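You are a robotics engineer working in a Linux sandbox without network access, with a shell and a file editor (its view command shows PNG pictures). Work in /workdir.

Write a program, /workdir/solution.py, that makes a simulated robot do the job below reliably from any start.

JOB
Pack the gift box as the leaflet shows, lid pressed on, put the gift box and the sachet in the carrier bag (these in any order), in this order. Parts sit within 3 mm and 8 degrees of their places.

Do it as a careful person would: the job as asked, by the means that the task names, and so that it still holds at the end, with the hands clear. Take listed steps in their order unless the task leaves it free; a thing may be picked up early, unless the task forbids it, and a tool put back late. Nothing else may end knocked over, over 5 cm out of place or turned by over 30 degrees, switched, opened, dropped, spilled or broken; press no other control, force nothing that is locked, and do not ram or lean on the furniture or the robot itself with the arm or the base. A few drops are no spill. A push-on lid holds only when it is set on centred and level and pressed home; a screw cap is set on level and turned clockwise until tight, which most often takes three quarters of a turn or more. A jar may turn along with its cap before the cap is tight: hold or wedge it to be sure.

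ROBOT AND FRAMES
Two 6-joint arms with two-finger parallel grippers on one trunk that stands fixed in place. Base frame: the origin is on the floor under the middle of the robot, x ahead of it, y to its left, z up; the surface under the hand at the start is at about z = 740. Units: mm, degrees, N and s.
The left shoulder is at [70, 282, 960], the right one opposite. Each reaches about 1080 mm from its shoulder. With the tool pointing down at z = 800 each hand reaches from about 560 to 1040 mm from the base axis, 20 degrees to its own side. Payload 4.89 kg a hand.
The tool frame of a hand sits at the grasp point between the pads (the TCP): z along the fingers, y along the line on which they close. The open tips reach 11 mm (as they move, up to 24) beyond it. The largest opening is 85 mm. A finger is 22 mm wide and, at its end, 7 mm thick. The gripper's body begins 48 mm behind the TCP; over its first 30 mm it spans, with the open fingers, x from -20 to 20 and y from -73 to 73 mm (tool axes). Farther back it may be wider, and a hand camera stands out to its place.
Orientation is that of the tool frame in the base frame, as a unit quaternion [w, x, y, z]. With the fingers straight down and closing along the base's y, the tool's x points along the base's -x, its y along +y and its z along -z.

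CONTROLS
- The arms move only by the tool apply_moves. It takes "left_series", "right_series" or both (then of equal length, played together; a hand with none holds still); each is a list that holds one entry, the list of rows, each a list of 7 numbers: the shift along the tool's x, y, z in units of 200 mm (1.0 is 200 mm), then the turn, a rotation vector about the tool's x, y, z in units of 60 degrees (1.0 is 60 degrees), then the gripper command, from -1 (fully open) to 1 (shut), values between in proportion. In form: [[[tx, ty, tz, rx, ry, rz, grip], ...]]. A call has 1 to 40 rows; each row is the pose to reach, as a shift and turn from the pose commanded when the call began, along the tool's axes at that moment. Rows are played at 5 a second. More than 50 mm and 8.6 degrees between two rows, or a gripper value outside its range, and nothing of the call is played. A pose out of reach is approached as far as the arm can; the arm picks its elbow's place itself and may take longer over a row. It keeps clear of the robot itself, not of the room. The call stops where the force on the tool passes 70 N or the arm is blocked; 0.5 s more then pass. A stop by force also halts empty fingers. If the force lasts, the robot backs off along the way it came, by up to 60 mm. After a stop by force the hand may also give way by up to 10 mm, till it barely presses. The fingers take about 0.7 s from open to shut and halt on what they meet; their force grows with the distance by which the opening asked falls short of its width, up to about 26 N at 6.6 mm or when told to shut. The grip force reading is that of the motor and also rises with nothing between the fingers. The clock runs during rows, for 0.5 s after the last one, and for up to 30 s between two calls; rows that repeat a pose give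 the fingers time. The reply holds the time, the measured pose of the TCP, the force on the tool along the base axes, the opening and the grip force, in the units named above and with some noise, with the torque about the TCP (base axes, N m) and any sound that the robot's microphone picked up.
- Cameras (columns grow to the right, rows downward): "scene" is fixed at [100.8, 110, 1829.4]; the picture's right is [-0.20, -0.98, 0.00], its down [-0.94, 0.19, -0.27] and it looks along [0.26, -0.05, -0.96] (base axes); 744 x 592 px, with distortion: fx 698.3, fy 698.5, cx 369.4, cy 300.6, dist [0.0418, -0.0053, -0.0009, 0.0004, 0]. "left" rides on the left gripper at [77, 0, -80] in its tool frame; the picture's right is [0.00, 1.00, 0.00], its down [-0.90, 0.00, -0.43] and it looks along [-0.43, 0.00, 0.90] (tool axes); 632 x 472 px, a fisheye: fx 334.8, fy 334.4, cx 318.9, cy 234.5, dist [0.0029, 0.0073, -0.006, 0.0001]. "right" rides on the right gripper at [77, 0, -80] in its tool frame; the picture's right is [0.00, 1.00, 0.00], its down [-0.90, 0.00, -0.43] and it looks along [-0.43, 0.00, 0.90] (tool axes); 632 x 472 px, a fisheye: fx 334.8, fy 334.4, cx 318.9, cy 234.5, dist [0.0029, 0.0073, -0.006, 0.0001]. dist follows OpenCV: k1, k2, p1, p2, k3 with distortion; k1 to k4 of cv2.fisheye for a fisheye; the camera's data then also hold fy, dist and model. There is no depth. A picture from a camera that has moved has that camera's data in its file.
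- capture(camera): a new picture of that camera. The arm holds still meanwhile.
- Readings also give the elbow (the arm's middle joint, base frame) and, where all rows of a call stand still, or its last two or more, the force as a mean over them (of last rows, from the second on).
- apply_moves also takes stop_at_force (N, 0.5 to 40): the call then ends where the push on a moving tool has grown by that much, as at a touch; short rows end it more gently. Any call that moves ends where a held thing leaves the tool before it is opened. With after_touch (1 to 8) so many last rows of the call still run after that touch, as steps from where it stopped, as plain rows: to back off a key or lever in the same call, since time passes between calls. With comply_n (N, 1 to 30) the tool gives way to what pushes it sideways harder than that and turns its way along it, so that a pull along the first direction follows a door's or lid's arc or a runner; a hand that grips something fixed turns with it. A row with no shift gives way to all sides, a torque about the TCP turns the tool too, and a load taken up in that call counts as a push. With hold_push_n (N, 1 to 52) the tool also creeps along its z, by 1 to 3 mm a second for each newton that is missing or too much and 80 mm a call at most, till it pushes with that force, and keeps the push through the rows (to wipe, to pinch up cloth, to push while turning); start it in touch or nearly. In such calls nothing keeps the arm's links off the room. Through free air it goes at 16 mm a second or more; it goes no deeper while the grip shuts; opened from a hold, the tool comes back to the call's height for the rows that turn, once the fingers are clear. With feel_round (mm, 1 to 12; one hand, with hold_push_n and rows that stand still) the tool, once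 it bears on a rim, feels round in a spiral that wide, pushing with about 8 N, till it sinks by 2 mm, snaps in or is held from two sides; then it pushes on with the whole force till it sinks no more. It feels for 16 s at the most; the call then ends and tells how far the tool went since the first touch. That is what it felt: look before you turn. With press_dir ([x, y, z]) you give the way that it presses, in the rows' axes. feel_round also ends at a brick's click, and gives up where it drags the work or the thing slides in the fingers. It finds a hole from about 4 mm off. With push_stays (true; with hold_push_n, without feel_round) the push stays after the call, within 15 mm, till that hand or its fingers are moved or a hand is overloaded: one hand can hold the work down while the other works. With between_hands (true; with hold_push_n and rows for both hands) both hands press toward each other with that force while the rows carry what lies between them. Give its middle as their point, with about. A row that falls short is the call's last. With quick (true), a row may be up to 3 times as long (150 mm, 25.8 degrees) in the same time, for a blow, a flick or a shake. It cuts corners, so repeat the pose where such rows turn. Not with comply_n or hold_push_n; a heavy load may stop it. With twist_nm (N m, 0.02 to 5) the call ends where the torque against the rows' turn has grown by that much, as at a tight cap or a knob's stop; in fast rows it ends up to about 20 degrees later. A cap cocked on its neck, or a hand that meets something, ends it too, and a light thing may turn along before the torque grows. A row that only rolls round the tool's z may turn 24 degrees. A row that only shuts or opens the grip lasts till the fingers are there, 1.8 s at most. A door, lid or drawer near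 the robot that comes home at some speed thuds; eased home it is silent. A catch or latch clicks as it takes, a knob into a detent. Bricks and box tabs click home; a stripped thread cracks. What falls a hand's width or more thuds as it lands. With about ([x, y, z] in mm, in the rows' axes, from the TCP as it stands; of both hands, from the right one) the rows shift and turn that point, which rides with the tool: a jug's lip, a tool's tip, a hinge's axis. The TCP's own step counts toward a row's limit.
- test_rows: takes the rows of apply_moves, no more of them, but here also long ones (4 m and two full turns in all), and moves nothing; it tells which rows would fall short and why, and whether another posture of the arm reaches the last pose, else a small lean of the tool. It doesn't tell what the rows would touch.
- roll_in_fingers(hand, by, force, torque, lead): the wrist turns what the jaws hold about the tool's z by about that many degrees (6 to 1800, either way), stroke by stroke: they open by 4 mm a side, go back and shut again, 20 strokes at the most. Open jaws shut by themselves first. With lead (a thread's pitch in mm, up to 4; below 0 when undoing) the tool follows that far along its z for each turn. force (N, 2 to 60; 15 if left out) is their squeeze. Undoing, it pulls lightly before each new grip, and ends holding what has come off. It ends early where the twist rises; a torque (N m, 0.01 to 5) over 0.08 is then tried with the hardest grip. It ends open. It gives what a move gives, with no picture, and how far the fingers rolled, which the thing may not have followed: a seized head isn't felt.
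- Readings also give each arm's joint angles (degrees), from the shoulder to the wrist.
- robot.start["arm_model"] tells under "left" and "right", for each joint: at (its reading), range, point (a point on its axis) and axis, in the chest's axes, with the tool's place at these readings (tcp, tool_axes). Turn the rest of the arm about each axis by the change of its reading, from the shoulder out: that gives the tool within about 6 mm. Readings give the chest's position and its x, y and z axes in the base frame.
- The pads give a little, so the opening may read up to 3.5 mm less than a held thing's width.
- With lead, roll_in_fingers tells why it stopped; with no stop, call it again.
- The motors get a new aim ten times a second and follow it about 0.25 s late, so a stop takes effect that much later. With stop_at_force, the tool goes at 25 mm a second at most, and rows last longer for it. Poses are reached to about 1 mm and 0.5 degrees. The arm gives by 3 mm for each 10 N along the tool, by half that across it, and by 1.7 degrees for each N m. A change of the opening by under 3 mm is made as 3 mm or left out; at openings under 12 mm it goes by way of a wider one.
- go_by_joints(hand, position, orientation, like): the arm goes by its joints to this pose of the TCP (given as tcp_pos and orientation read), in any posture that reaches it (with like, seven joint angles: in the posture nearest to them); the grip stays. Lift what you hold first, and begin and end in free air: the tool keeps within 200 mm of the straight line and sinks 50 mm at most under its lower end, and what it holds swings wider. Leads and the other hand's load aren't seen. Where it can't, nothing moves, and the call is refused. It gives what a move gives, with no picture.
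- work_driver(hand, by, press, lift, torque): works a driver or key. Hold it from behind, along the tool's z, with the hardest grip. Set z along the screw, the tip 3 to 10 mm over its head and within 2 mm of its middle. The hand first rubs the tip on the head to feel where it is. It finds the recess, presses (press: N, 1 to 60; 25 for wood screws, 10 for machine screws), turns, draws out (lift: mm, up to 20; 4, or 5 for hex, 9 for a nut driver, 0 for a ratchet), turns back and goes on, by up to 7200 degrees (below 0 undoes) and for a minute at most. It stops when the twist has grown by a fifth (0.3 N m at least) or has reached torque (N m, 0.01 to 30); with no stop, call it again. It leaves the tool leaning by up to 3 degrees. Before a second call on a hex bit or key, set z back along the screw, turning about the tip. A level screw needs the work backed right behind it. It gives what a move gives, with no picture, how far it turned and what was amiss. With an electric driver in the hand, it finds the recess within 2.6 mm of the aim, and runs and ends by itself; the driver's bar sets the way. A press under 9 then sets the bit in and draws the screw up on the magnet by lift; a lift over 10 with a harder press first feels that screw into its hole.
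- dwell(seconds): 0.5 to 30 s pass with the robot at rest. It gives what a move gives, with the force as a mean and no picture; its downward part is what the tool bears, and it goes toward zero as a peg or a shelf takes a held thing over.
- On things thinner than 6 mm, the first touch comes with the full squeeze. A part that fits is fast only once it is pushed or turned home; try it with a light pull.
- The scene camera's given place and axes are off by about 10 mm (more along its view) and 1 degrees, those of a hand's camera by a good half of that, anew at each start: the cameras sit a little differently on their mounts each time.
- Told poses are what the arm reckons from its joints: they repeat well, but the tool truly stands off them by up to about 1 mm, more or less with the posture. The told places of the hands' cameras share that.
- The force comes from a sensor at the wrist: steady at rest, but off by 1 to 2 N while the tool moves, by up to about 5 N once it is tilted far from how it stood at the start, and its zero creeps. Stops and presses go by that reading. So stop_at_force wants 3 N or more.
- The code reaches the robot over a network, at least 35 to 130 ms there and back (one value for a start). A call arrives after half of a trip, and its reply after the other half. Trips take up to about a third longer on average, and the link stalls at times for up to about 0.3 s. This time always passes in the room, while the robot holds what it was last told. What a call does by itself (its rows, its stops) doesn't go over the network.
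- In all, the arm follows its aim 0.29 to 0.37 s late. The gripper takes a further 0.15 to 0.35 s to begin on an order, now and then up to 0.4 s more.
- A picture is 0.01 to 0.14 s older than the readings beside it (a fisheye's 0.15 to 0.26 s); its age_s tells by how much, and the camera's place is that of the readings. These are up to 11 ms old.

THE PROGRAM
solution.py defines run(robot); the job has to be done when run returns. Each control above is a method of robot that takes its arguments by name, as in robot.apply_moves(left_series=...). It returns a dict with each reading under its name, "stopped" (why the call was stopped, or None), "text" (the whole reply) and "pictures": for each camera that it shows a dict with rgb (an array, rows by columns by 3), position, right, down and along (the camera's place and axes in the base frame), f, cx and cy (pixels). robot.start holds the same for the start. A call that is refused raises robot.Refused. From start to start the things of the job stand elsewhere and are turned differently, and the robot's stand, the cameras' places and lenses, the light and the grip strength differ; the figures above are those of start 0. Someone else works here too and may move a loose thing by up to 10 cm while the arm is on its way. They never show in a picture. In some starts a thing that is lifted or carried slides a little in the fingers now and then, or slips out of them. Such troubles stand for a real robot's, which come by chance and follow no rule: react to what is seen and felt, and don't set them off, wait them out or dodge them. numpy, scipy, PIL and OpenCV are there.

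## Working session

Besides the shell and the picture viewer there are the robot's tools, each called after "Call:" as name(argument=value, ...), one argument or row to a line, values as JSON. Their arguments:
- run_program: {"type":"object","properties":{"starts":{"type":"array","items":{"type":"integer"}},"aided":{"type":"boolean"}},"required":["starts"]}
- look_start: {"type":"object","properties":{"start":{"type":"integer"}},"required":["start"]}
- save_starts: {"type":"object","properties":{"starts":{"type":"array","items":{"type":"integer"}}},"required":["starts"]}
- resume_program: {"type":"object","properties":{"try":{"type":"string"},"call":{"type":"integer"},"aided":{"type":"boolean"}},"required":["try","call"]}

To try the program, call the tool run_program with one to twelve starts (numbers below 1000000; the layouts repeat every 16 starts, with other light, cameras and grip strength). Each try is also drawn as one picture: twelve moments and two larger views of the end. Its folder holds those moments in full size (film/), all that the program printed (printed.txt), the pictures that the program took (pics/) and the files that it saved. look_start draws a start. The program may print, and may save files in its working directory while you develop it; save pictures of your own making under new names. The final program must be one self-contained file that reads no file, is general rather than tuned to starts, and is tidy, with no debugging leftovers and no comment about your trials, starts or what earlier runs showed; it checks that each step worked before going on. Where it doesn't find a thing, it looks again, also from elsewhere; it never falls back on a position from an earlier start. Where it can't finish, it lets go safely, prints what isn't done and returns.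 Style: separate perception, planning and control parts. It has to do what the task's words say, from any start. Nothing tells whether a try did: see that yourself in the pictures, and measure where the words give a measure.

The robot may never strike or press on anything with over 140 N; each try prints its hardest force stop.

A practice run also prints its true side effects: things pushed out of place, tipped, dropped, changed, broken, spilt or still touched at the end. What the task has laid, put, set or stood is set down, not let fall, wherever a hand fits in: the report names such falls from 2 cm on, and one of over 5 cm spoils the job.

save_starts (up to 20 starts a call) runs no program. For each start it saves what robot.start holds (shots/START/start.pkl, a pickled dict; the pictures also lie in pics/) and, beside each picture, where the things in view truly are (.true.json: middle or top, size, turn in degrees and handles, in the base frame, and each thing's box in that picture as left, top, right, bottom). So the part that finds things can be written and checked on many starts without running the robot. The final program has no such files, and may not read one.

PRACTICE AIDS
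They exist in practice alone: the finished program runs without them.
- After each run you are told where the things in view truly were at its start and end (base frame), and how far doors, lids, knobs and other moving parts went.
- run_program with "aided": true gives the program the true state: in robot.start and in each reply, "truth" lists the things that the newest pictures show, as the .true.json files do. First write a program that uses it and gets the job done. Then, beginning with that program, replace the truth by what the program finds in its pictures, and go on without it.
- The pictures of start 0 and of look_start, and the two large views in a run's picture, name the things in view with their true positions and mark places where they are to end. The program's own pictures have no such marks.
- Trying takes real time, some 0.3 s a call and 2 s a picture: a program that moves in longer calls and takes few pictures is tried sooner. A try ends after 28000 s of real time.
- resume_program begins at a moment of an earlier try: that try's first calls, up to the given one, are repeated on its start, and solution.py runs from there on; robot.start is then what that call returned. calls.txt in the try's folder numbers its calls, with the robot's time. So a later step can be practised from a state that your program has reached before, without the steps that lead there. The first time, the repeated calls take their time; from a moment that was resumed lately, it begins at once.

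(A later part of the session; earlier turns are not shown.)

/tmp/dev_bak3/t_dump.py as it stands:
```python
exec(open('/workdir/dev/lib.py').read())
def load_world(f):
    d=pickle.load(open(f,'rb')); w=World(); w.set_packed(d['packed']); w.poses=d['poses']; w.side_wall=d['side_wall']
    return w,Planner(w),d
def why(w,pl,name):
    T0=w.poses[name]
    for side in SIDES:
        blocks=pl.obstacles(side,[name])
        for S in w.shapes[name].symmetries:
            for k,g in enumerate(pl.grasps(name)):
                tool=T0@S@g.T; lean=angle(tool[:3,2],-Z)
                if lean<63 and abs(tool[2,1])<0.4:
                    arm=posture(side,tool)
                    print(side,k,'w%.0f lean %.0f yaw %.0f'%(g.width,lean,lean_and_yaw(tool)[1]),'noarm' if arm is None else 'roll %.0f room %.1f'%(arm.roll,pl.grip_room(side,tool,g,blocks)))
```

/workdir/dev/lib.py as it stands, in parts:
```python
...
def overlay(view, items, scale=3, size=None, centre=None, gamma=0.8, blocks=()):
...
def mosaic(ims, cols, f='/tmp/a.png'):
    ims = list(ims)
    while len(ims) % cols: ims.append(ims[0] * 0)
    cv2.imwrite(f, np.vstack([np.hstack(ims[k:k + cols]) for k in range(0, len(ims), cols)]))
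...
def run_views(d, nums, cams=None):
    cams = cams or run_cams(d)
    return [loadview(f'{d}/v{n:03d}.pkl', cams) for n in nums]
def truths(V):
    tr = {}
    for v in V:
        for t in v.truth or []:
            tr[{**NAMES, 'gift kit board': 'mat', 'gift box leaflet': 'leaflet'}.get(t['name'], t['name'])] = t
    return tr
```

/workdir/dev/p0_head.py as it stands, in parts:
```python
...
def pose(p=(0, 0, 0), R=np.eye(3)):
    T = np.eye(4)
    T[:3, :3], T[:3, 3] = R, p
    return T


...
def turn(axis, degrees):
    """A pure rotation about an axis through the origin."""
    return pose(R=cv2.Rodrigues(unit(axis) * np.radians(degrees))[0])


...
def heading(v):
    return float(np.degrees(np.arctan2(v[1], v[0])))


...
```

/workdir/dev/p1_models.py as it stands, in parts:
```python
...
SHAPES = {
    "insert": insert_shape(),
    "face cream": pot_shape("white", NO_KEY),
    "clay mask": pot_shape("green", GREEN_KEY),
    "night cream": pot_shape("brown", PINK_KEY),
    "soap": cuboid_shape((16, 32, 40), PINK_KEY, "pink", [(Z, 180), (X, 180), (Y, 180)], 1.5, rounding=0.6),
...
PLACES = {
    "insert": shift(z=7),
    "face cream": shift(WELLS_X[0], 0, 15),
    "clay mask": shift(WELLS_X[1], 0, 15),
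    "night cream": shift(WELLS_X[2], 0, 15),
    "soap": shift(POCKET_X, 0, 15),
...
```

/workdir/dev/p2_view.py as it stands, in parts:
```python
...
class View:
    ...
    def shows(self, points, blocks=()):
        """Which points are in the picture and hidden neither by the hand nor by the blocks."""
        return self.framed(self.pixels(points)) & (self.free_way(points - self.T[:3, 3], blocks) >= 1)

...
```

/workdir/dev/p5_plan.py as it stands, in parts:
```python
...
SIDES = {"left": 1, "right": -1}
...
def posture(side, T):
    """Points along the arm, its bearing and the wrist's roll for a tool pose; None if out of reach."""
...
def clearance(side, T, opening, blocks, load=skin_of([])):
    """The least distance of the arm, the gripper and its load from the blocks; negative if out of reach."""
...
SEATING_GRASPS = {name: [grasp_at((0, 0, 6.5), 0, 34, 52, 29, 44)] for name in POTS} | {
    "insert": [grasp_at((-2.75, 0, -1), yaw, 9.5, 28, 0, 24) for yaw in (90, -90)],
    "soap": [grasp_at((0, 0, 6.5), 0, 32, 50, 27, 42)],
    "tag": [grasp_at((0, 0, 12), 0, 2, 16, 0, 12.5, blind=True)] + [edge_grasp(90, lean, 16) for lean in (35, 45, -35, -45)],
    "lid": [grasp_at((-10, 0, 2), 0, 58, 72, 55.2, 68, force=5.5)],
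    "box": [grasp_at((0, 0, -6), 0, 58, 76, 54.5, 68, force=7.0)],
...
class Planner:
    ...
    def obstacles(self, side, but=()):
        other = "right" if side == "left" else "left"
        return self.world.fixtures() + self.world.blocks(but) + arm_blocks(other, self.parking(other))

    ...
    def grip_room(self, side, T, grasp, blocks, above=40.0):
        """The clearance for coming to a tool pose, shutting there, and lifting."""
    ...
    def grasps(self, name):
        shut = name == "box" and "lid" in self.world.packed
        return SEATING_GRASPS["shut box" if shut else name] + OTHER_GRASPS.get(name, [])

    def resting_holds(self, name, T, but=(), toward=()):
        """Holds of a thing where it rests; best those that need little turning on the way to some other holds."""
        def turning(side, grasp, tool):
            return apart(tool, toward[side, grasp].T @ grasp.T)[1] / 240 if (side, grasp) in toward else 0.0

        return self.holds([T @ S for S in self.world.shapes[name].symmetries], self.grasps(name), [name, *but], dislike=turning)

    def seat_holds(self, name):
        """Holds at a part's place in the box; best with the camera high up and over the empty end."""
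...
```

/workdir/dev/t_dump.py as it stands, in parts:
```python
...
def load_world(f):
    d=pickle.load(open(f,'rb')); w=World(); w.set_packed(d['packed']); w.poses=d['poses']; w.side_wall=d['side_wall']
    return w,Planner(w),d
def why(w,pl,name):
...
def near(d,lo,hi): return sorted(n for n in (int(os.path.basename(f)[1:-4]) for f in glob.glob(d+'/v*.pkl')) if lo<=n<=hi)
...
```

Call:
run_program(
  starts=[105,112,121,122,123,124,125,126,127,128,129,130],
  aided=true,
)

```text
start 105: the program ran to its end; ended at 784 s after 395 calls; force stops 0; side effects: none; picture: runs/028_start105/film.png
truly, at the start (base frame, mm): gift box middle [400.0, 122.0, 755.0], turned -178.0 degrees; black box insert middle [357.0, -16.0, 758.0], turned -95.0 degrees; mini face cream pot middle [389.0, 284.0, 766.0], turned -162.0 degrees; mini clay mask pot middle [259.0, 146.0, 766.0], turned 116.0 degrees; mini night cream pot middle [512.0, 357.0, 760.0], turned -75.0 degrees; pink guest soap middle [201.0, 301.0, 748.0], turned 85.0 degrees; small thank-you tag middle [350.0, 208.0, 766.0], turned -91.0 degrees; gold box lid middle [248.0, -1.0, 767.0], turned -91.0 degrees; carrier bag middle [381.0, -272.0, 802.0]; sachet middle [414.0, 383.0, 794.0], turned -33.0 degrees
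truly, at the end (base frame, mm): gift box middle [382.0, -289.0, 749.0], turned 90.0 degrees; gold box lid middle [382.0, -290.0, 771.0], turned -90.0 degrees; carrier bag middle [384.0, -272.0, 802.0]; sachet middle [383.0, -177.0, 788.0], turned 0.0 degrees; red tape gun middle [390.0, 777.0, 769.0], turned 10.0 degrees
The job is done.

start 112: the program ran to its end; ended at 763 s after 403 calls; force stops 0; side effects: none; picture: runs/028_start112/film.png
truly, at the start (base frame, mm): gift box middle [488.0, 34.0, 755.0], turned -88.0 degrees; black box insert middle [408.0, 32.0, 758.0], turned -88.0 degrees; mini face cream pot middle [375.0, 288.0, 766.0], turned 140.0 degrees; mini clay mask pot middle [403.0, 352.0, 766.0], turned -93.0 degrees; mini night cream pot middle [313.0, 206.0, 766.0], turned 148.0 degrees; pink guest soap middle [529.0, 174.0, 766.0], turned -165.0 degrees; small thank-you tag middle [398.0, 176.0, 766.0], turned -88.0 degrees; gold box lid middle [297.0, -2.0, 767.0], turned -78.0 degrees; carrier bag middle [431.0, -322.0, 802.0]; sachet middle [616.0, 324.0, 752.0], turned -113.0 degrees; lip balm leaflet middle [639.0, 75.0, 1480.0], turned -90.0 degrees; travel set leaflet middle [744.0, 75.0, 1480.0], turned -90.0 degrees
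truly, at the end (base frame, mm): gold box lid middle [432.0, -342.0, 770.0], turned -90.0 degrees; carrier bag middle [433.0, -324.0, 802.0]; sachet middle [433.0, -229.0, 788.0], turned -180.0 degrees; red tape gun middle [440.0, 727.0, 769.0], turned 10.0 degrees
truly, parts that move: white carton right bottom flap turns from 90 (shut) to 0 (open) degrees: -0 at the start, -0 to -0 on the way, -0 at the end
The job is done.

start 121: the program ran to its end; ended at 862 s after 438 calls; force stops 0; side effects: none; picture: runs/028_start121/film.png
truly, at the start (base frame, mm): gift box middle [400.0, 122.0, 755.0], turned -178.0 degrees; black box insert middle [357.0, -16.0, 758.0], turned -95.0 degrees; mini face cream pot middle [389.0, 284.0, 766.0], turned -162.0 degrees; mini clay mask pot middle [259.0, 146.0, 766.0], turned 116.0 degrees; mini night cream pot middle [512.0, 357.0, 760.0], turned -75.0 degrees; pink guest soap middle [201.0, 301.0, 748.0], turned 85.0 degrees; small thank-you tag middle [350.0, 208.0, 766.0], turned -91.0 degrees; gold box lid middle [248.0, -1.0, 767.0], turned -91.0 degrees; carrier bag middle [381.0, -272.0, 802.0]; sachet middle [414.0, 383.0, 794.0], turned -33.0 degrees; lip balm leaflet middle [589.0, 125.0, 1480.0], turned -90.0 degrees
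truly, at the end (base frame, mm): gift box middle [382.0, -291.0, 749.0], turned 90.0 degrees; gold box lid middle [382.0, -291.0, 771.0], turned -90.0 degrees; carrier bag middle [383.0, -272.0, 802.0]; sachet middle [384.0, -176.0, 788.0], turned 0.0 degrees; red tape gun middle [390.0, 777.0, 769.0], turned 10.0 degrees
Trying to pack the face cream: the face cream is not where it was.
The job is done.

start 122: the program ran to its end; ended at 876 s after 438 calls; force stops 0; side effects: none; picture: runs/028_start122/film.png
truly, at the start (base frame, mm): gift box middle [571.0, -15.0, 755.0], turned -90.0 degrees; black box insert middle [450.0, 19.0, 758.0], turned 95.0 degrees; mini face cream pot middle [535.0, 150.0, 766.0], turned 97.0 degrees; mini clay mask pot middle [633.0, 228.0, 757.0], turned -93.0 degrees; mini night cream pot middle [528.0, 377.0, 763.0], turned -163.0 degrees; pink guest soap middle [488.0, 275.0, 766.0], turned 168.0 degrees; small thank-you tag middle [455.0, 156.0, 766.0], turned -91.0 degrees; gold box lid middle [374.0, 13.0, 767.0], turned -91.0 degrees; carrier bag middle [481.0, -322.0, 802.0]; sachet middle [365.0, 388.0, 787.0], turned 178.0 degrees; lip balm leaflet middle [689.0, 75.0, 1480.0], turned -90.0 degrees; travel set leaflet middle [794.0, 75.0, 1480.0], turned -90.0 degrees
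truly, at the end (base frame, mm): gift box middle [482.0, -341.0, 749.0], turned -90.0 degrees; gold box lid middle [482.0, -341.0, 770.0], turned -90.0 degrees; carrier bag middle [485.0, -323.0, 802.0]; sachet middle [485.0, -228.0, 788.0], turned -1.0 degrees; red tape gun middle [490.0, 727.0, 769.0], turned 10.0 degrees; white carton right bottom flap middle [389.0, 958.0, 744.0], turned to -0.0 degrees (shut 90.0, open 0.0)
truly, parts that move: white carton right bottom flap turns from 90 (shut) to 0 (open) degrees: -0 at the start, -0 to -0 on the way, -0 at the end
Trying to pack the clay mask: the clay mask is not where it was.
The job is done.

start 123: the program ran to its end; ended at 822 s after 417 calls; force stops 0; side effects: none; picture: runs/028_start123/film.png
truly, at the start (base frame, mm): gift box middle [454.0, -8.0, 755.0], turned -83.0 degrees; black box insert middle [361.0, -32.0, 758.0], turned -90.0 degrees; mini face cream pot middle [345.0, 283.0, 766.0], turned 138.0 degrees; mini clay mask pot middle [235.0, 330.0, 763.0], turned 0.0 degrees; mini night cream pot middle [533.0, 301.0, 757.0], turned -99.0 degrees; pink guest soap middle [218.0, 114.0, 760.0], turned -71.0 degrees; small thank-you tag middle [356.0, 113.0, 766.0], turned -90.0 degrees; gold box lid middle [231.0, -47.0, 766.0], turned 77.0 degrees; carrier bag middle [381.0, -372.0, 802.0]; sachet middle [460.0, 203.0, 794.0], turned 83.0 degrees
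truly, at the end (base frame, mm): gift box middle [383.0, -390.0, 749.0], turned -89.0 degrees; black box insert middle [383.0, -389.0, 756.0], turned -89.0 degrees; mini clay mask pot middle [382.0, -366.0, 764.0], turned -3.0 degrees; mini night cream pot middle [383.0, -408.0, 764.0], turned -87.0 degrees; gold box lid middle [383.0, -390.0, 771.0], turned 91.0 degrees; carrier bag middle [383.0, -373.0, 802.0]; sachet middle [384.0, -277.0, 788.0], turned 1.0 degrees; red tape gun middle [390.0, 677.0, 769.0], turned 10.0 degrees
truly, parts that move: white carton right bottom flap turns from 90 (shut) to 0 (open) degrees: -0 at the start, -0 to -0 on the way, -0 at the end; white carton right wall turns from 90 (shut) to 0 (open) degrees: 2 at the start, 2 to 2 on the way, 2 at the end; white carton back bottom flap turns from 90 (shut) to 0 (open) degrees: 0 at the start, 0 to 0 on the way, 0 at the end; white carton back wall turns from 90 (shut) to 0 (open) degrees: 178 at the start, 178 to 178 on the way, 178 at the end; white carton right top flap turns from 90 (shut) to 0 (open) degrees: -0 at the start, -0 to -0 on the way, -0 at the end
The job is done.

start 124: the program ran to its end; ended at 733 s after 388 calls; force stops 0; side effects: none; picture: runs/028_start124/film.png
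truly, at the start (base frame, mm): gift box middle [527.0, -85.0, 755.0], turned -92.0 degrees; black box insert middle [447.0, -82.0, 758.0], turned -92.0 degrees; mini face cream pot middle [319.0, 153.0, 763.0], turned 125.0 degrees; mini clay mask pot middle [514.0, 90.0, 766.0], turned 118.0 degrees; mini night cream pot middle [316.0, 93.0, 763.0], turned 169.0 degrees; pink guest soap middle [472.0, 288.0, 760.0], turned 137.0 degrees; small thank-you tag middle [448.0, 63.0, 766.0], turned -92.0 degrees; gold box lid middle [344.0, -75.0, 767.0], turned -92.0 degrees; carrier bag middle [481.0, -422.0, 802.0]; sachet middle [373.0, 262.0, 794.0], turned 98.0 degrees; lip balm leaflet middle [689.0, -25.0, 1480.0], turned -90.0 degrees
truly, at the end (base frame, mm): gift box middle [484.0, -442.0, 749.0], turned -90.0 degrees; black box insert middle [484.0, -441.0, 756.0], turned -90.0 degrees; mini face cream pot middle [483.0, -376.0, 764.0], turned 176.0 degrees; mini clay mask pot middle [484.0, -417.0, 764.0], turned 123.0 degrees; mini night cream pot middle [483.0, -460.0, 764.0], turned -173.0 degrees; gold box lid middle [484.0, -442.0, 770.0], turned -90.0 degrees; carrier bag middle [484.0, -422.0, 802.0]; sachet middle [484.0, -326.0, 788.0], turned 1.0 degrees; red tape gun middle [490.0, 627.0, 769.0], turned 10.0 degrees
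truly, parts that move: white carton right bottom flap turns from 90 (shut) to 0 (open) degrees: -0 at the start, -0 to -0 on the way, -0 at the end; white carton back bottom flap turns from 90 (shut) to 0 (open) degrees: 0 at the start, 0 to 0 on the way, 0 at the end; white carton right wall turns from 90 (shut) to 0 (open) degrees: 2 at the start, 2 to 2 on the way, 2 at the end; white carton back wall turns from 90 (shut) to 0 (open) degrees: 178 at the start, 178 to 178 on the way, 178 at the end
Trying to pack the insert: the insert is not where it was.
The job is done.

start 125: the program ran to its end; ended at 747 s after 409 calls; force stops 0; side effects: none; picture: runs/028_start125/film.png
truly, at the start (base frame, mm): gift box middle [491.0, -32.0, 755.0], turned -90.0 degrees; black box insert middle [411.0, -32.0, 758.0], turned -90.0 degrees; mini face cream pot middle [270.0, 132.0, 763.0], turned -169.0 degrees; mini clay mask pot middle [417.0, 225.0, 766.0], turned 1.0 degrees; mini night cream pot middle [298.0, 308.0, 766.0], turned -118.0 degrees; pink guest soap middle [459.0, 337.0, 760.0], turned 57.0 degrees; small thank-you tag middle [406.0, 113.0, 766.0], turned -90.0 degrees; gold box lid middle [309.0, -85.0, 767.0], turned -85.0 degrees; carrier bag middle [431.0, -372.0, 802.0]; sachet middle [545.0, 255.0, 794.0], turned -88.0 degrees; lip balm leaflet middle [639.0, 25.0, 1480.0], turned -90.0 degrees
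truly, at the end (base frame, mm): gift box middle [432.0, -390.0, 749.0], turned -89.0 degrees; black box insert middle [433.0, -389.0, 756.0], turned -89.0 degrees; mini clay mask pot middle [432.0, -365.0, 764.0], turned 11.0 degrees; mini night cream pot middle [433.0, -408.0, 764.0], turned -141.0 degrees; pink guest soap middle [433.0, -443.0, 764.0], turned 91.0 degrees; small thank-you tag middle [434.0, -466.0, 764.0], turned -179.0 degrees; gold box lid middle [432.0, -390.0, 770.0], turned -90.0 degrees; carrier bag middle [433.0, -370.0, 802.0]; sachet middle [433.0, -274.0, 788.0], turned -179.0 degrees; red tape gun middle [440.0, 677.0, 769.0], turned 10.0 degrees
truly, parts that move: white carton right bottom flap turns from 90 (shut) to 0 (open) degrees: -0 at the start, -0 to -0 on the way, -0 at the end; white carton back bottom flap turns from 90 (shut) to 0 (open) degrees: 0 at the start, 0 to 0 on the way, 0 at the end; white carton right wall turns from 90 (shut) to 0 (open) degrees: 2 at the start, 2 to 2 on the way, 2 at the end; white carton back wall turns from 90 (shut) to 0 (open) degrees: 178 at the start, 178 to 178 on the way, 178 at the end
Trying to pack the face cream: there is no free way for the right hand.
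The job is done.

start 126: the program ran to its end; ended at 854 s after 446 calls; force stops 0; side effects: none; picture: runs/028_start126/film.png
truly, at the start (base frame, mm): gift box middle [591.0, -43.0, 755.0], turned -88.0 degrees; black box insert middle [511.0, -45.0, 758.0], turned -88.0 degrees; mini face cream pot middle [477.0, 194.0, 766.0], turned -74.0 degrees; mini clay mask pot middle [439.0, 72.0, 766.0], turned -83.0 degrees; mini night cream pot middle [620.0, 118.0, 766.0], turned -6.0 degrees; pink guest soap middle [357.0, 112.0, 748.0], turned 125.0 degrees; small thank-you tag middle [502.0, 99.0, 766.0], turned -88.0 degrees; gold box lid middle [402.0, -93.0, 767.0], turned -76.0 degrees; carrier bag middle [531.0, -372.0, 802.0]; sachet middle [559.0, 289.0, 794.0], turned 156.0 degrees; lip balm leaflet middle [739.0, 25.0, 1480.0], turned -90.0 degrees
truly, at the end (base frame, mm): gift box middle [532.0, -392.0, 749.0], turned -89.0 degrees; black box insert middle [532.0, -391.0, 756.0], turned -89.0 degrees; mini face cream pot middle [530.0, -326.0, 764.0], turned -65.0 degrees; mini clay mask pot middle [531.0, -367.0, 764.0], turned -84.0 degrees; mini night cream pot middle [532.0, -410.0, 764.0], turned 1.0 degrees; pink guest soap middle [533.0, -445.0, 764.0], turned 91.0 degrees; small thank-you tag middle [532.0, -468.0, 764.0], turned -179.0 degrees; gold box lid middle [532.0, -392.0, 770.0], turned -89.0 degrees; carrier bag middle [532.0, -372.0, 802.0]; sachet middle [532.0, -278.0, 788.0], turned -180.0 degrees; red tape gun middle [540.0, 677.0, 769.0], turned 10.0 degrees
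truly, parts that move: white carton right bottom flap turns from 90 (shut) to 0 (open) degrees: -0 at the start, -0 to -0 on the way, -0 at the end; white carton back bottom flap turns from 90 (shut) to 0 (open) degrees: 0 at the start, 0 to 0 on the way, 0 at the end
Trying to pack the soap: what the hand held has slipped out.
The job is done.

start 127: the program ran to its end; ended at 821 s after 471 calls; force stops 0; side effects: none; picture: runs/028_start127/film.png
truly, at the start (base frame, mm): gift box middle [541.0, 68.0, 755.0], turned -90.0 degrees; black box insert middle [461.0, 68.0, 758.0], turned -90.0 degrees; mini face cream pot middle [526.0, 220.0, 766.0], turned 112.0 degrees; mini clay mask pot middle [554.0, 428.0, 764.0], turned 28.0 degrees; mini night cream pot middle [325.0, 304.0, 764.0], turned 101.0 degrees; pink guest soap middle [473.0, 373.0, 766.0], turned -167.0 degrees; small thank-you tag middle [456.0, 213.0, 766.0], turned -90.0 degrees; gold box lid middle [378.0, 68.0, 767.0], turned -90.0 degrees; carrier bag middle [481.0, -272.0, 802.0]; sachet middle [564.0, 298.0, 794.0], turned -100.0 degrees
truly, at the end (base frame, mm): gift box middle [483.0, -290.0, 749.0], turned -89.0 degrees; gold box lid middle [483.0, -290.0, 770.0], turned -89.0 degrees; carrier bag middle [483.0, -273.0, 802.0]; sachet middle [483.0, -176.0, 788.0], turned -179.0 degrees; red tape gun middle [490.0, 777.0, 769.0], turned 10.0 degrees
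Trying to pack the night cream: what the hand held has slipped out.
Trying to put the sachet into the bag: what the hand held has slipped out.
The job is done.

start 128: the program ran to its end; ended at 833 s after 449 calls; force stops 0; side effects: none; picture: runs/028_start128/film.png
truly, at the start (base frame, mm): gift box middle [488.0, 34.0, 755.0], turned -88.0 degrees; black box insert middle [408.0, 32.0, 758.0], turned -88.0 degrees; mini face cream pot middle [375.0, 288.0, 766.0], turned 140.0 degrees; mini clay mask pot middle [403.0, 352.0, 766.0], turned -93.0 degrees; mini night cream pot middle [313.0, 206.0, 766.0], turned 148.0 degrees; pink guest soap middle [529.0, 174.0, 766.0], turned -165.0 degrees; small thank-you tag middle [398.0, 176.0, 766.0], turned -88.0 degrees; gold box lid middle [297.0, -2.0, 767.0], turned -78.0 degrees; carrier bag middle [431.0, -322.0, 802.0]; sachet middle [616.0, 324.0, 752.0], turned -113.0 degrees; lip balm leaflet middle [639.0, 75.0, 1480.0], turned -90.0 degrees
truly, at the end (base frame, mm): gold box lid middle [433.0, -341.0, 770.0], turned -90.0 degrees; carrier bag middle [438.0, -322.0, 802.0]; sachet middle [440.0, -227.0, 788.0], turned 180.0 degrees; red tape gun middle [440.0, 727.0, 769.0], turned 10.0 degrees
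truly, parts that move: white carton right bottom flap turns from 90 (shut) to 0 (open) degrees: -0 at the start, -0 to -0 on the way, -0 at the end
Trying to pack the night cream: what the hand held has slipped out.
The job is done.

start 129: the program ran to its end; ended at 1082 s after 600 calls; force stops 0; side effects: none; picture: runs/028_start129/film.png
truly, at the start (base frame, mm): gift box middle [532.0, 3.0, 755.0], turned -89.0 degrees; black box insert middle [461.0, -62.0, 758.0], turned 90.0 degrees; mini face cream pot middle [367.0, 268.0, 766.0], turned 140.0 degrees; mini clay mask pot middle [325.0, 169.0, 766.0], turned 8.0 degrees; mini night cream pot middle [554.0, 165.0, 766.0], turned 36.0 degrees; pink guest soap middle [391.0, 84.0, 766.0], turned -153.0 degrees; small thank-you tag middle [445.0, 146.0, 766.0], turned -89.0 degrees; gold box lid middle [349.0, -65.0, 767.0], turned 82.0 degrees; carrier bag middle [481.0, -372.0, 802.0]; sachet middle [657.0, 294.0, 752.0], turned -105.0 degrees; lip balm leaflet middle [689.0, 25.0, 1480.0], turned -90.0 degrees
truly, at the end (base frame, mm): gold box lid middle [481.0, -390.0, 770.0], turned 90.0 degrees; carrier bag middle [487.0, -372.0, 802.0]; sachet middle [487.0, -278.0, 788.0], turned -180.0 degrees; red tape gun middle [490.0, 677.0, 769.0], turned 10.0 degrees
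truly, parts that move: white carton right bottom flap turns from 90 (shut) to 0 (open) degrees: -0 at the start, -0 to -0 on the way, -0 at the end; white carton back bottom flap turns from 90 (shut) to 0 (open) degrees: 0 at the start, 0 to 0 on the way, 0 at the end; white carton right wall turns from 90 (shut) to 0 (open) degrees: 2 at the start, 2 to 2 on the way, 2 at the end
Trying to put the sachet into the bag: what the hand held has slipped out.
Trying to put the sachet into the bag: what the hand held has slipped out.
Trying to put the sachet into the bag: what the hand held has slipped out.
The job is done.

start 130: the program ran to its end; ended at 1033 s after 500 calls; force stops 0; side effects: none; picture: runs/028_start130/film.png
truly, at the start (base frame, mm): gift box middle [613.0, -43.0, 755.0], turned -96.0 degrees; black box insert middle [511.0, 18.0, 758.0], turned -90.0 degrees; mini face cream pot middle [588.0, 379.0, 764.0], turned -148.0 degrees; mini clay mask pot middle [368.0, 152.0, 763.0], turned 99.0 degrees; mini night cream pot middle [438.0, 256.0, 766.0], turned 146.0 degrees; pink guest soap middle [387.0, 279.0, 766.0], turned -155.0 degrees; small thank-you tag middle [506.0, 163.0, 766.0], turned -90.0 degrees; gold box lid middle [428.0, 18.0, 767.0], turned -90.0 degrees; carrier bag middle [531.0, -322.0, 802.0]; sachet middle [620.0, 245.0, 794.0], turned 61.0 degrees; lip balm leaflet middle [739.0, 75.0, 1480.0], turned -90.0 degrees
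truly, at the end (base frame, mm): gift box middle [619.0, -47.0, 755.0], turned -96.0 degrees; black box insert middle [619.0, -47.0, 762.0], turned -96.0 degrees; mini face cream pot middle [626.0, 18.0, 770.0], turned -127.0 degrees; mini clay mask pot middle [622.0, -24.0, 770.0], turned 118.0 degrees; mini night cream pot middle [617.0, -64.0, 770.0], turned -154.0 degrees; pink guest soap middle [614.0, -100.0, 770.0], turned -96.0 degrees; small thank-you tag middle [484.0, 163.0, 756.0], turned -90.0 degrees; gold box lid middle [515.0, 2.0, 767.0], turned -90.0 degrees; carrier bag middle [531.0, -322.0, 802.0]; sachet middle [620.0, 245.0, 794.0], turned 61.0 degrees; red tape gun middle [540.0, 727.0, 769.0], turned 10.0 degrees
Trying to pack the tag: what the hand held has slipped out.
Trying to pack the tag: there was no room to take the tag.
Trying to pack the tag: there was no room to take the tag.
Trying to pack the tag: there was no room to take the tag.
Trying to pack the tag: there was no room to take the tag.
Trying to pack the tag: there was no room to take the tag.
Trying to pack the tag: there was no room to take the tag.
Trying to pack the tag: there was no room to take the tag.
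Not done: pack the tag, pack the lid, press the lid on, put the box into the bag, put the sachet into the bag
```

```bash
cd /workdir && awk '/pack the tag 0/{f=1} f' runs/028_start130/log.txt | grep -v "capture" | grep -v "^box\|^lid\|^rim\|^sachet" | cut -c1-170 | sed 's/np.float64//g' | grep -v "^#.* t[0-9].*[0-9]  $" | head -60; ls runs/028_start130/w*.pkl
```

```text
===== pack the tag 0 
tag transfers 2 [('right', 0.6, True), ('left', 0.7, True)]
tag refit 1 [(0.94), (0.87)] 66 col 1.01 moved [ 1.21  0.67 -0.03] err [ 0.7 -0.5  0. ] tilt 0.0
tag newest 0.87 66
tag refit 2 [(0.93), (0.92)] 131 col 1.01 moved [-0.18  0.04  0.08] err [ 0.5 -0.4  0.1] tilt 0.0
tag newest 0.92 65
tag refit 3 [(0.94), (0.89)] 224 col 1.01 moved [-0.01  0.01  0.01] err [ 0.5 -0.4  0.1] tilt 0.0
tag newest 0.83 93
TRUTH tag [506.0, 163.0, 766.0] -> [506.0, 163.0, 791.0] 0
tag lifted, error [ 0.36 -0.    0.17 -0.   -0.08 -0.  ]
TRUTH tag [506.0, 163.0, 791.0] -> [484.0, 164.0, 756.0] 118
#231 t407.6 right  [512.3, 147.8, 849.8] F [0.1, 0.0, -0.2] w 0.0 21.2 stopped in row 4 (right hand): the held thing left the tool; the commanded pose is now the measured
TROUBLE what the hand held has slipped out w231.pkl
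===== pack the tag 1 recover
tag SEAT [ 0.04  0.29  0.94 -0.04  0.27 -0.69] rise 1.0 s 0.14 167 col 0.28
proposals 15
tag refit 9 [(0.95)] 951 col 1.02 moved [-0. -0. -0.] err [-0.3 -0.7  1.4] tilt 61.8
print lead -0.137 upright 0.47
===== pack the tag 1 
tag transfers 0 []
tag transfers 0 []
TRUTH lid [429.0, 18.0, 767.0] -> [429.0, 18.0, 792.0] 0
TRUTH lid [515.0, 2.0, 778.0] -> [515.0, 2.0, 767.0] 1
#281 t509.4 right {'stop_at_force': 3.5} [515.0, -8.2, 788.3] F [-0.2, -0.2, 0.2] M [0.08, -0.01, 0.0] w 57.3 13.3 stopped in row 8 (right hand): the force on the tool ch
tag transfers 0 []
tag transfers 0 []
#288 t536.9 right {'stop_at_force': 3} [616.8, -5.5, 814.2] F [0.4, 0.1, 1.0] M [0.05, 0.08, 0.01] w 0.0 16.1 stopped in row 10 (right hand): the force on the tool change
TRUTH box [613.0, -43.0, 755.0] -> [613.0, -48.0, 755.0] 0
TRUTH insert [613.0, -43.0, 762.0] -> [613.0, -48.0, 762.0] 0
TRUTH face cream [619.0, 22.0, 770.0] -> [619.0, 18.0, 770.0] 0
TRUTH clay mask [616.0, -18.0, 770.0] -> [615.0, -25.0, 770.0] 0
TRUTH night cream [611.0, -61.0, 770.0] -> [611.0, -67.0, 770.0] 0
TRUTH soap [608.0, -97.0, 770.0] -> [608.0, -102.0, 770.0] 0
TROUBLE there was no room to take the tag w290.pkl
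===== pack the tag 2 recover
tag refit 9 [(0.95)] 760 col 1.01 moved [-0.29  0.01 -0.2 ] err [-0.6 -0.7  1.2] tilt 118.4
print lead 0.074 upright -0.48
proposals 1
===== pack the tag 2 
tag transfers 0 []
tag transfers 0 []
#323 t619.4 right {'stop_at_force': 3} [617.8, -10.3, 814.1] F [0.0, -0.1, 0.9] M [0.06, 0.04, 0.0] w 0.0 20.8 stopped in row 10 (right hand): the force on the tool chang
TRUTH box [613.0, -48.0, 755.0] -> [612.0, -57.0, 755.0] 0
TRUTH insert [613.0, -48.0, 762.0] -> [612.0, -57.0, 762.0] 0
TRUTH face cream [619.0, 18.0, 770.0] -> [618.0, 9.0, 770.0] 0
TRUTH clay mask [615.0, -25.0, 770.0] -> [614.0, -34.0, 770.0] 0
TRUTH night cream [612.0, -67.0, 770.0] -> [611.0, -76.0, 770.0] 0
TRUTH soap [608.0, -102.0, 770.0] -> [607.0, -111.0, 770.0] 0
TROUBLE there was no room to take the tag w325.pkl
===== pack the tag 3 recover
tag refit 8 [(0.95)] 635 col 1.02 moved [-0.04 -0.24 -0.18] err [-0.6 -1.   1. ] tilt 118.2
print lead 0.064 upright -0.47
proposals 1
===== pack the tag 3 
tag transfers 0 []
tag transfers 0 []
#355 t696.9 right {'stop_at_force': 3} [608.3, -95.0, 814.3] F [0.1, 0.0, 1.0] M [0.04, 0.07, 0.01] w 0.0 21.7 stopped in row 10 (right hand): the force on the tool chang
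TRUTH box [612.0, -57.0, 755.0] -> [616.0, -43.0, 755.0] 0
TRUTH insert [613.0, -57.0, 762.0] -> [616.0, -42.0, 762.0] 0
TRUTH face cream [619.0, 9.0, 770.0] -> [622.0, 23.0, 770.0] 0
runs/028_start130/w231.pkl
runs/028_start130/w290.pkl
runs/028_start130/w325.pkl
runs/028_start130/w357.pkl
runs/028_start130/w392.pkl
runs/028_start130/w427.pkl
runs/028_start130/w462.pkl
runs/028_start130/w497.pkl
```

```bash
cd /workdir && cat > /tmp/t.py <<'EOF'
exec(open('/workdir/dev/t_dump.py').read())
d='/workdir/runs/028_start130'
W=sorted(glob.glob(d+'/w*.pkl')); n0=int(W[0][-7:-4]); n1=int(W[1][-7:-4])
V=run_views(d,near(d,n0,n1)); w,pl,dd=load_world(W[1]); t=truths(V)['tag']; print(t)
T=w.poses.get('tag'); print(T, w.poses['mat'])
T=pose(t['centre']) if T is None else T
V=[v for v in V if v.shows(T[:3,3][None]).all()]
mosaic([overlay(v,[(SHAPES['tag'],T)],3,(400,400)) for v in V][:8],4)
EOF
python3 /tmp/t.py
```

```text
{'name': 'small thank-you tag', 'centre': [484.0, 164.0, 756.0], 'size': [34.0, 2.0, 40.0], 'yaw': -90.0, 'tilt': 118, 'foot_top_z': [746.0, 767.0]}
[[  0.    -0.47  -0.88 483.71]
 [ -1.    -0.01   0.   163.27]
 [ -0.01   0.88  -0.47 757.37]
 [  0.     0.     0.     1.  ]] [[ -0.     1.    -0.   515.59]
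 [ -1.    -0.     0.   107.  ]
 [  0.     0.     1.   744.08]
 [  0.     0.     0.     1.  ]]
```

View /tmp/a.png

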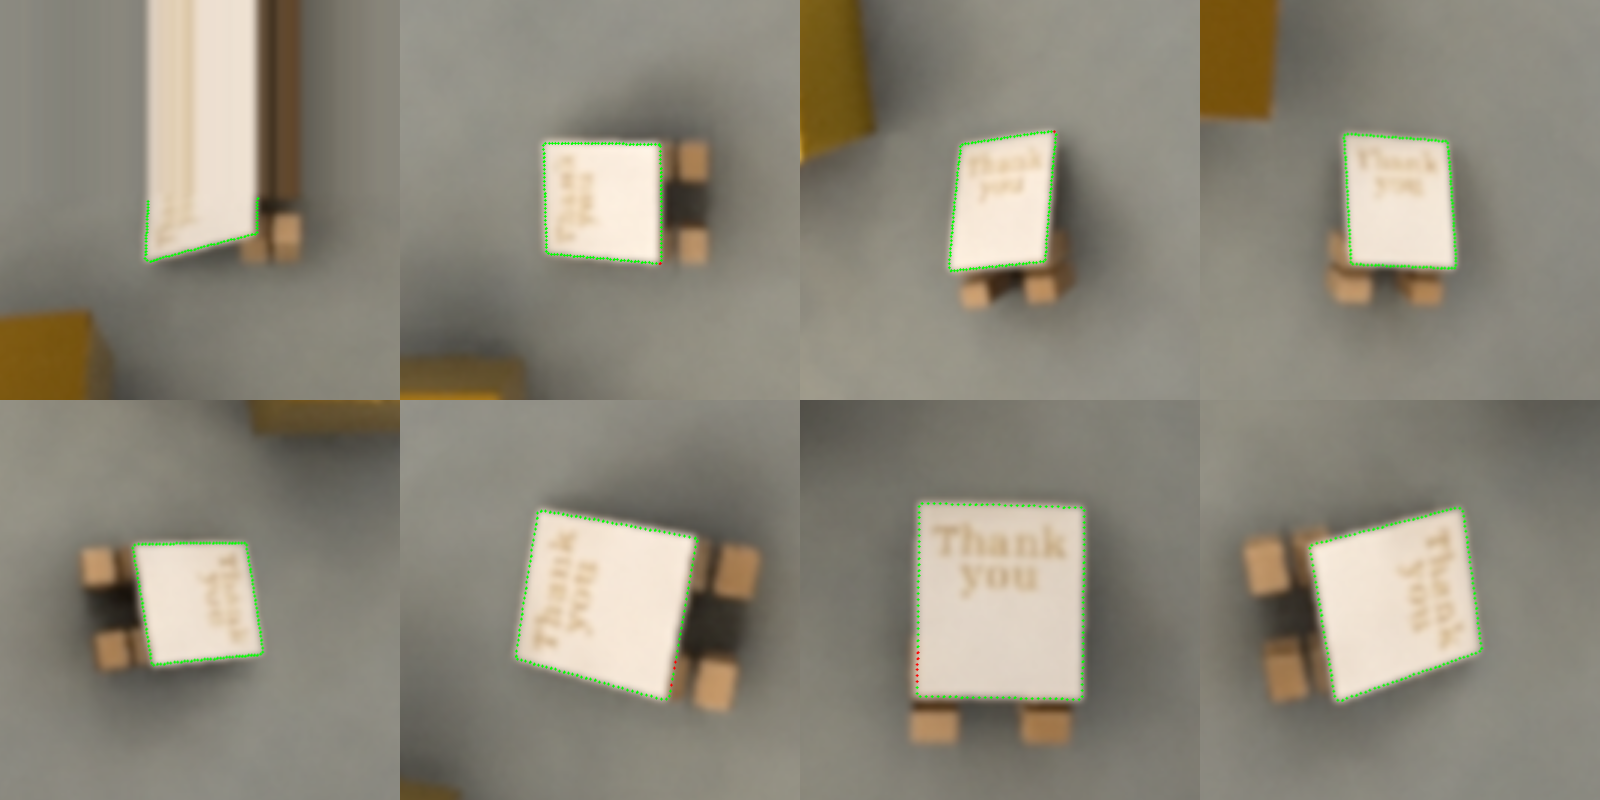

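```bash
cd /workdir && grep "transfers" runs/028_start130/log.txt | sed -n '7,16p' | cut -c1-150; cat > /tmp/t.py <<'EOF'
exec(open('/workdir/dev/t_dump.py').read())
d='/workdir/runs/028_start130'
w,pl,dd=load_world(d+'/w325.pkl')
w.poses.setdefault('box', pose((612,-57,755))@turn(Z,-96))
print({n:(T[:3,3].round(),round(heading(T[:3,0]))) for n,T in w.poses.items()})
G=pl.grasps('tag')
print('rest',[(s,G.index(g),round(h.cost,1)) for (s,g),h in pl.resting_holds('tag',w.poses['tag']).items()])
print('seat',[(s,G.index(g),round(h.cost,1)) for (s,g),h in pl.seat_holds('tag').items()])
box=w.poses['box']
for side in SIDES:
    B=pl.obstacles(side,['tag','box'])
    for k,g in enumerate(SEATING_GRASPS['tag']):
        for fl in (0,180):
            tool=box@PLACES['tag']@turn(Z,fl)@g.T; a=posture(side,tool)
            print(side,k,fl,tool[:3,2].round(2),tool[:3,0].round(2),'over' if tool[:3, 2] @ box[:3, 0] > 0.3 else '', a and round(a.roll), '%.1f'%pl.grip_room(side,tool,g,B,90), [(i,round(clearance(side,tool,g.opening,[b]))) for i,b in enumerate(B) if -999<clearance(side,tool,g.opening,[b])<2])
why(w,pl,'box')
print([ (b.T[:3,3].round()) for b in B])
EOF
python3 /tmp/t.py
```

```text
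tag transfers 0 []
tag transfers 0 []
lid transfers 41 [('right', 0.3, False), ('left', 0.3, False), ('right', 2.3, False), ('right', 2.3, False)]
tag transfers 0 []
tag transfers 0 []
box transfers 0 []
tag transfers 0 []
tag transfers 0 []
box transfers 0 []
tag transfers 0 []
{'mat': (array([516., 107., 744.]), -90), 'leaflet': (array([746., -23., 875.]), -90), 'bag': (array([ 532., -323.,  802.]), 90), 'tag': (array([483., 163., 757.]), -90), 'sachet': (array([620., 244., 794.]), 61), 'lid': (array([515.,   1., 766.]), 90), 'box': (array([612., -57., 755.]), -96)}
rest [('left', 7, np.float64(2.4)), ('left', 9, np.float64(0.5)), ('left', 6, np.float64(4.0)), ('left', 8, np.float64(3.8)), ('left', 10, np.float64(2.0)), ('right', 7, np.float64(2.5)), ('right', 9, np.float64(0.7)), ('right', 6, np.float64(3.4)), ('right', 8, np.float64(3.2)), ('right', 10, np.float64(1.4))]
seat [('left', 0, np.float64(0.6)), ('right', 0, np.float64(0.6))]
left 0 0 [ 0. -0. -1.] [-0.99  0.1  -0.  ]  30 6.3 []
left 0 180 [-0.  0. -1.] [ 0.99 -0.1  -0.  ]  -150 6.3 []
left 1 0 [-0.06 -0.57 -0.82] [-0.09 -0.81  0.57] over 112 25.5 []
left 1 180 [ 0.06  0.57 -0.82] [0.09 0.81 0.57]  -46 -47.4 [(8, -19), (9, -47)]
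left 2 0 [-0.07 -0.7  -0.71] [-0.07 -0.7   0.71] over 111 18.5 []
left 2 180 [ 0.07  0.7  -0.71] [0.07 0.7  0.71]  None -1000.0 []
left 3 0 [ 0.06  0.57 -0.82] [-0.09 -0.81 -0.57]  134 -47.4 [(8, -33), (9, -47)]
left 3 180 [-0.06 -0.57 -0.82] [ 0.09  0.81 -0.57] over -68 25.5 []
left 4 0 [ 0.07  0.7  -0.71] [-0.07 -0.7  -0.71]  None -1000.0 []
left 4 180 [-0.07 -0.7  -0.71] [ 0.07  0.7  -0.71] over -69 18.5 []
right 0 0 [ 0. -0. -1.] [-0.99  0.1  -0.  ]  21 6.3 []
right 0 180 [-0.  0. -1.] [ 0.99 -0.1  -0.  ]  -159 6.3 []
right 1 0 [-0.06 -0.57 -0.82] [-0.09 -0.81  0.57] over -51 25.5 []
right 1 180 [ 0.06  0.57 -0.82] [0.09 0.81 0.57]  97 -47.4 [(8, -19), (9, -47), (10, -39)]
right 2 0 [-0.07 -0.7  -0.71] [-0.07 -0.7   0.71] over -44 18.5 []
right 2 180 [ 0.07  0.7  -0.71] [0.07 0.7  0.71]  92 -53.7 [(8, -36), (9, -54), (10, -50)]
right 3 0 [ 0.06  0.57 -0.82] [-0.09 -0.81 -0.57]  -83 -47.4 [(8, -33), (9, -47), (10, -39)]
right 3 180 [-0.06 -0.57 -0.82] [ 0.09  0.81 -0.57] over 129 25.5 []
right 4 0 [ 0.07  0.7  -0.71] [-0.07 -0.7  -0.71]  -88 -53.7 [(8, -36), (9, -54), (10, -50)]
right 4 180 [-0.07 -0.7  -0.71] [ 0.07  0.7  -0.71] over 136 18.5 []
left 0 w58 lean 0 yaw -96 roll -66 room 1.6
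right 0 w58 lean 0 yaw -96 roll 118 room 1.6
[array([700.,   0., 370.]), array([516., 107., 744.]), array([1181.,    0., 1250.]), array([1077.,    0., 1888.]), array([  908., -1042.,  1250.]), array([ 908., 1029.,  415.]), array([506., 162., 755.]), array([753., -23., 871.]), array([ 532., -323.,  802.]), array([ 598., -322.,  919.]), array([ 466., -323.,  919.]), array([620., 244., 772.]), array([620., 244., 820.]), array([515.,   1., 766.]), array([ 245.,  690., 1215.]), array([  70.,  437., 1334.]), array([ 177.,  317., 1112.]), array([ 60., 420., 865.])]
```

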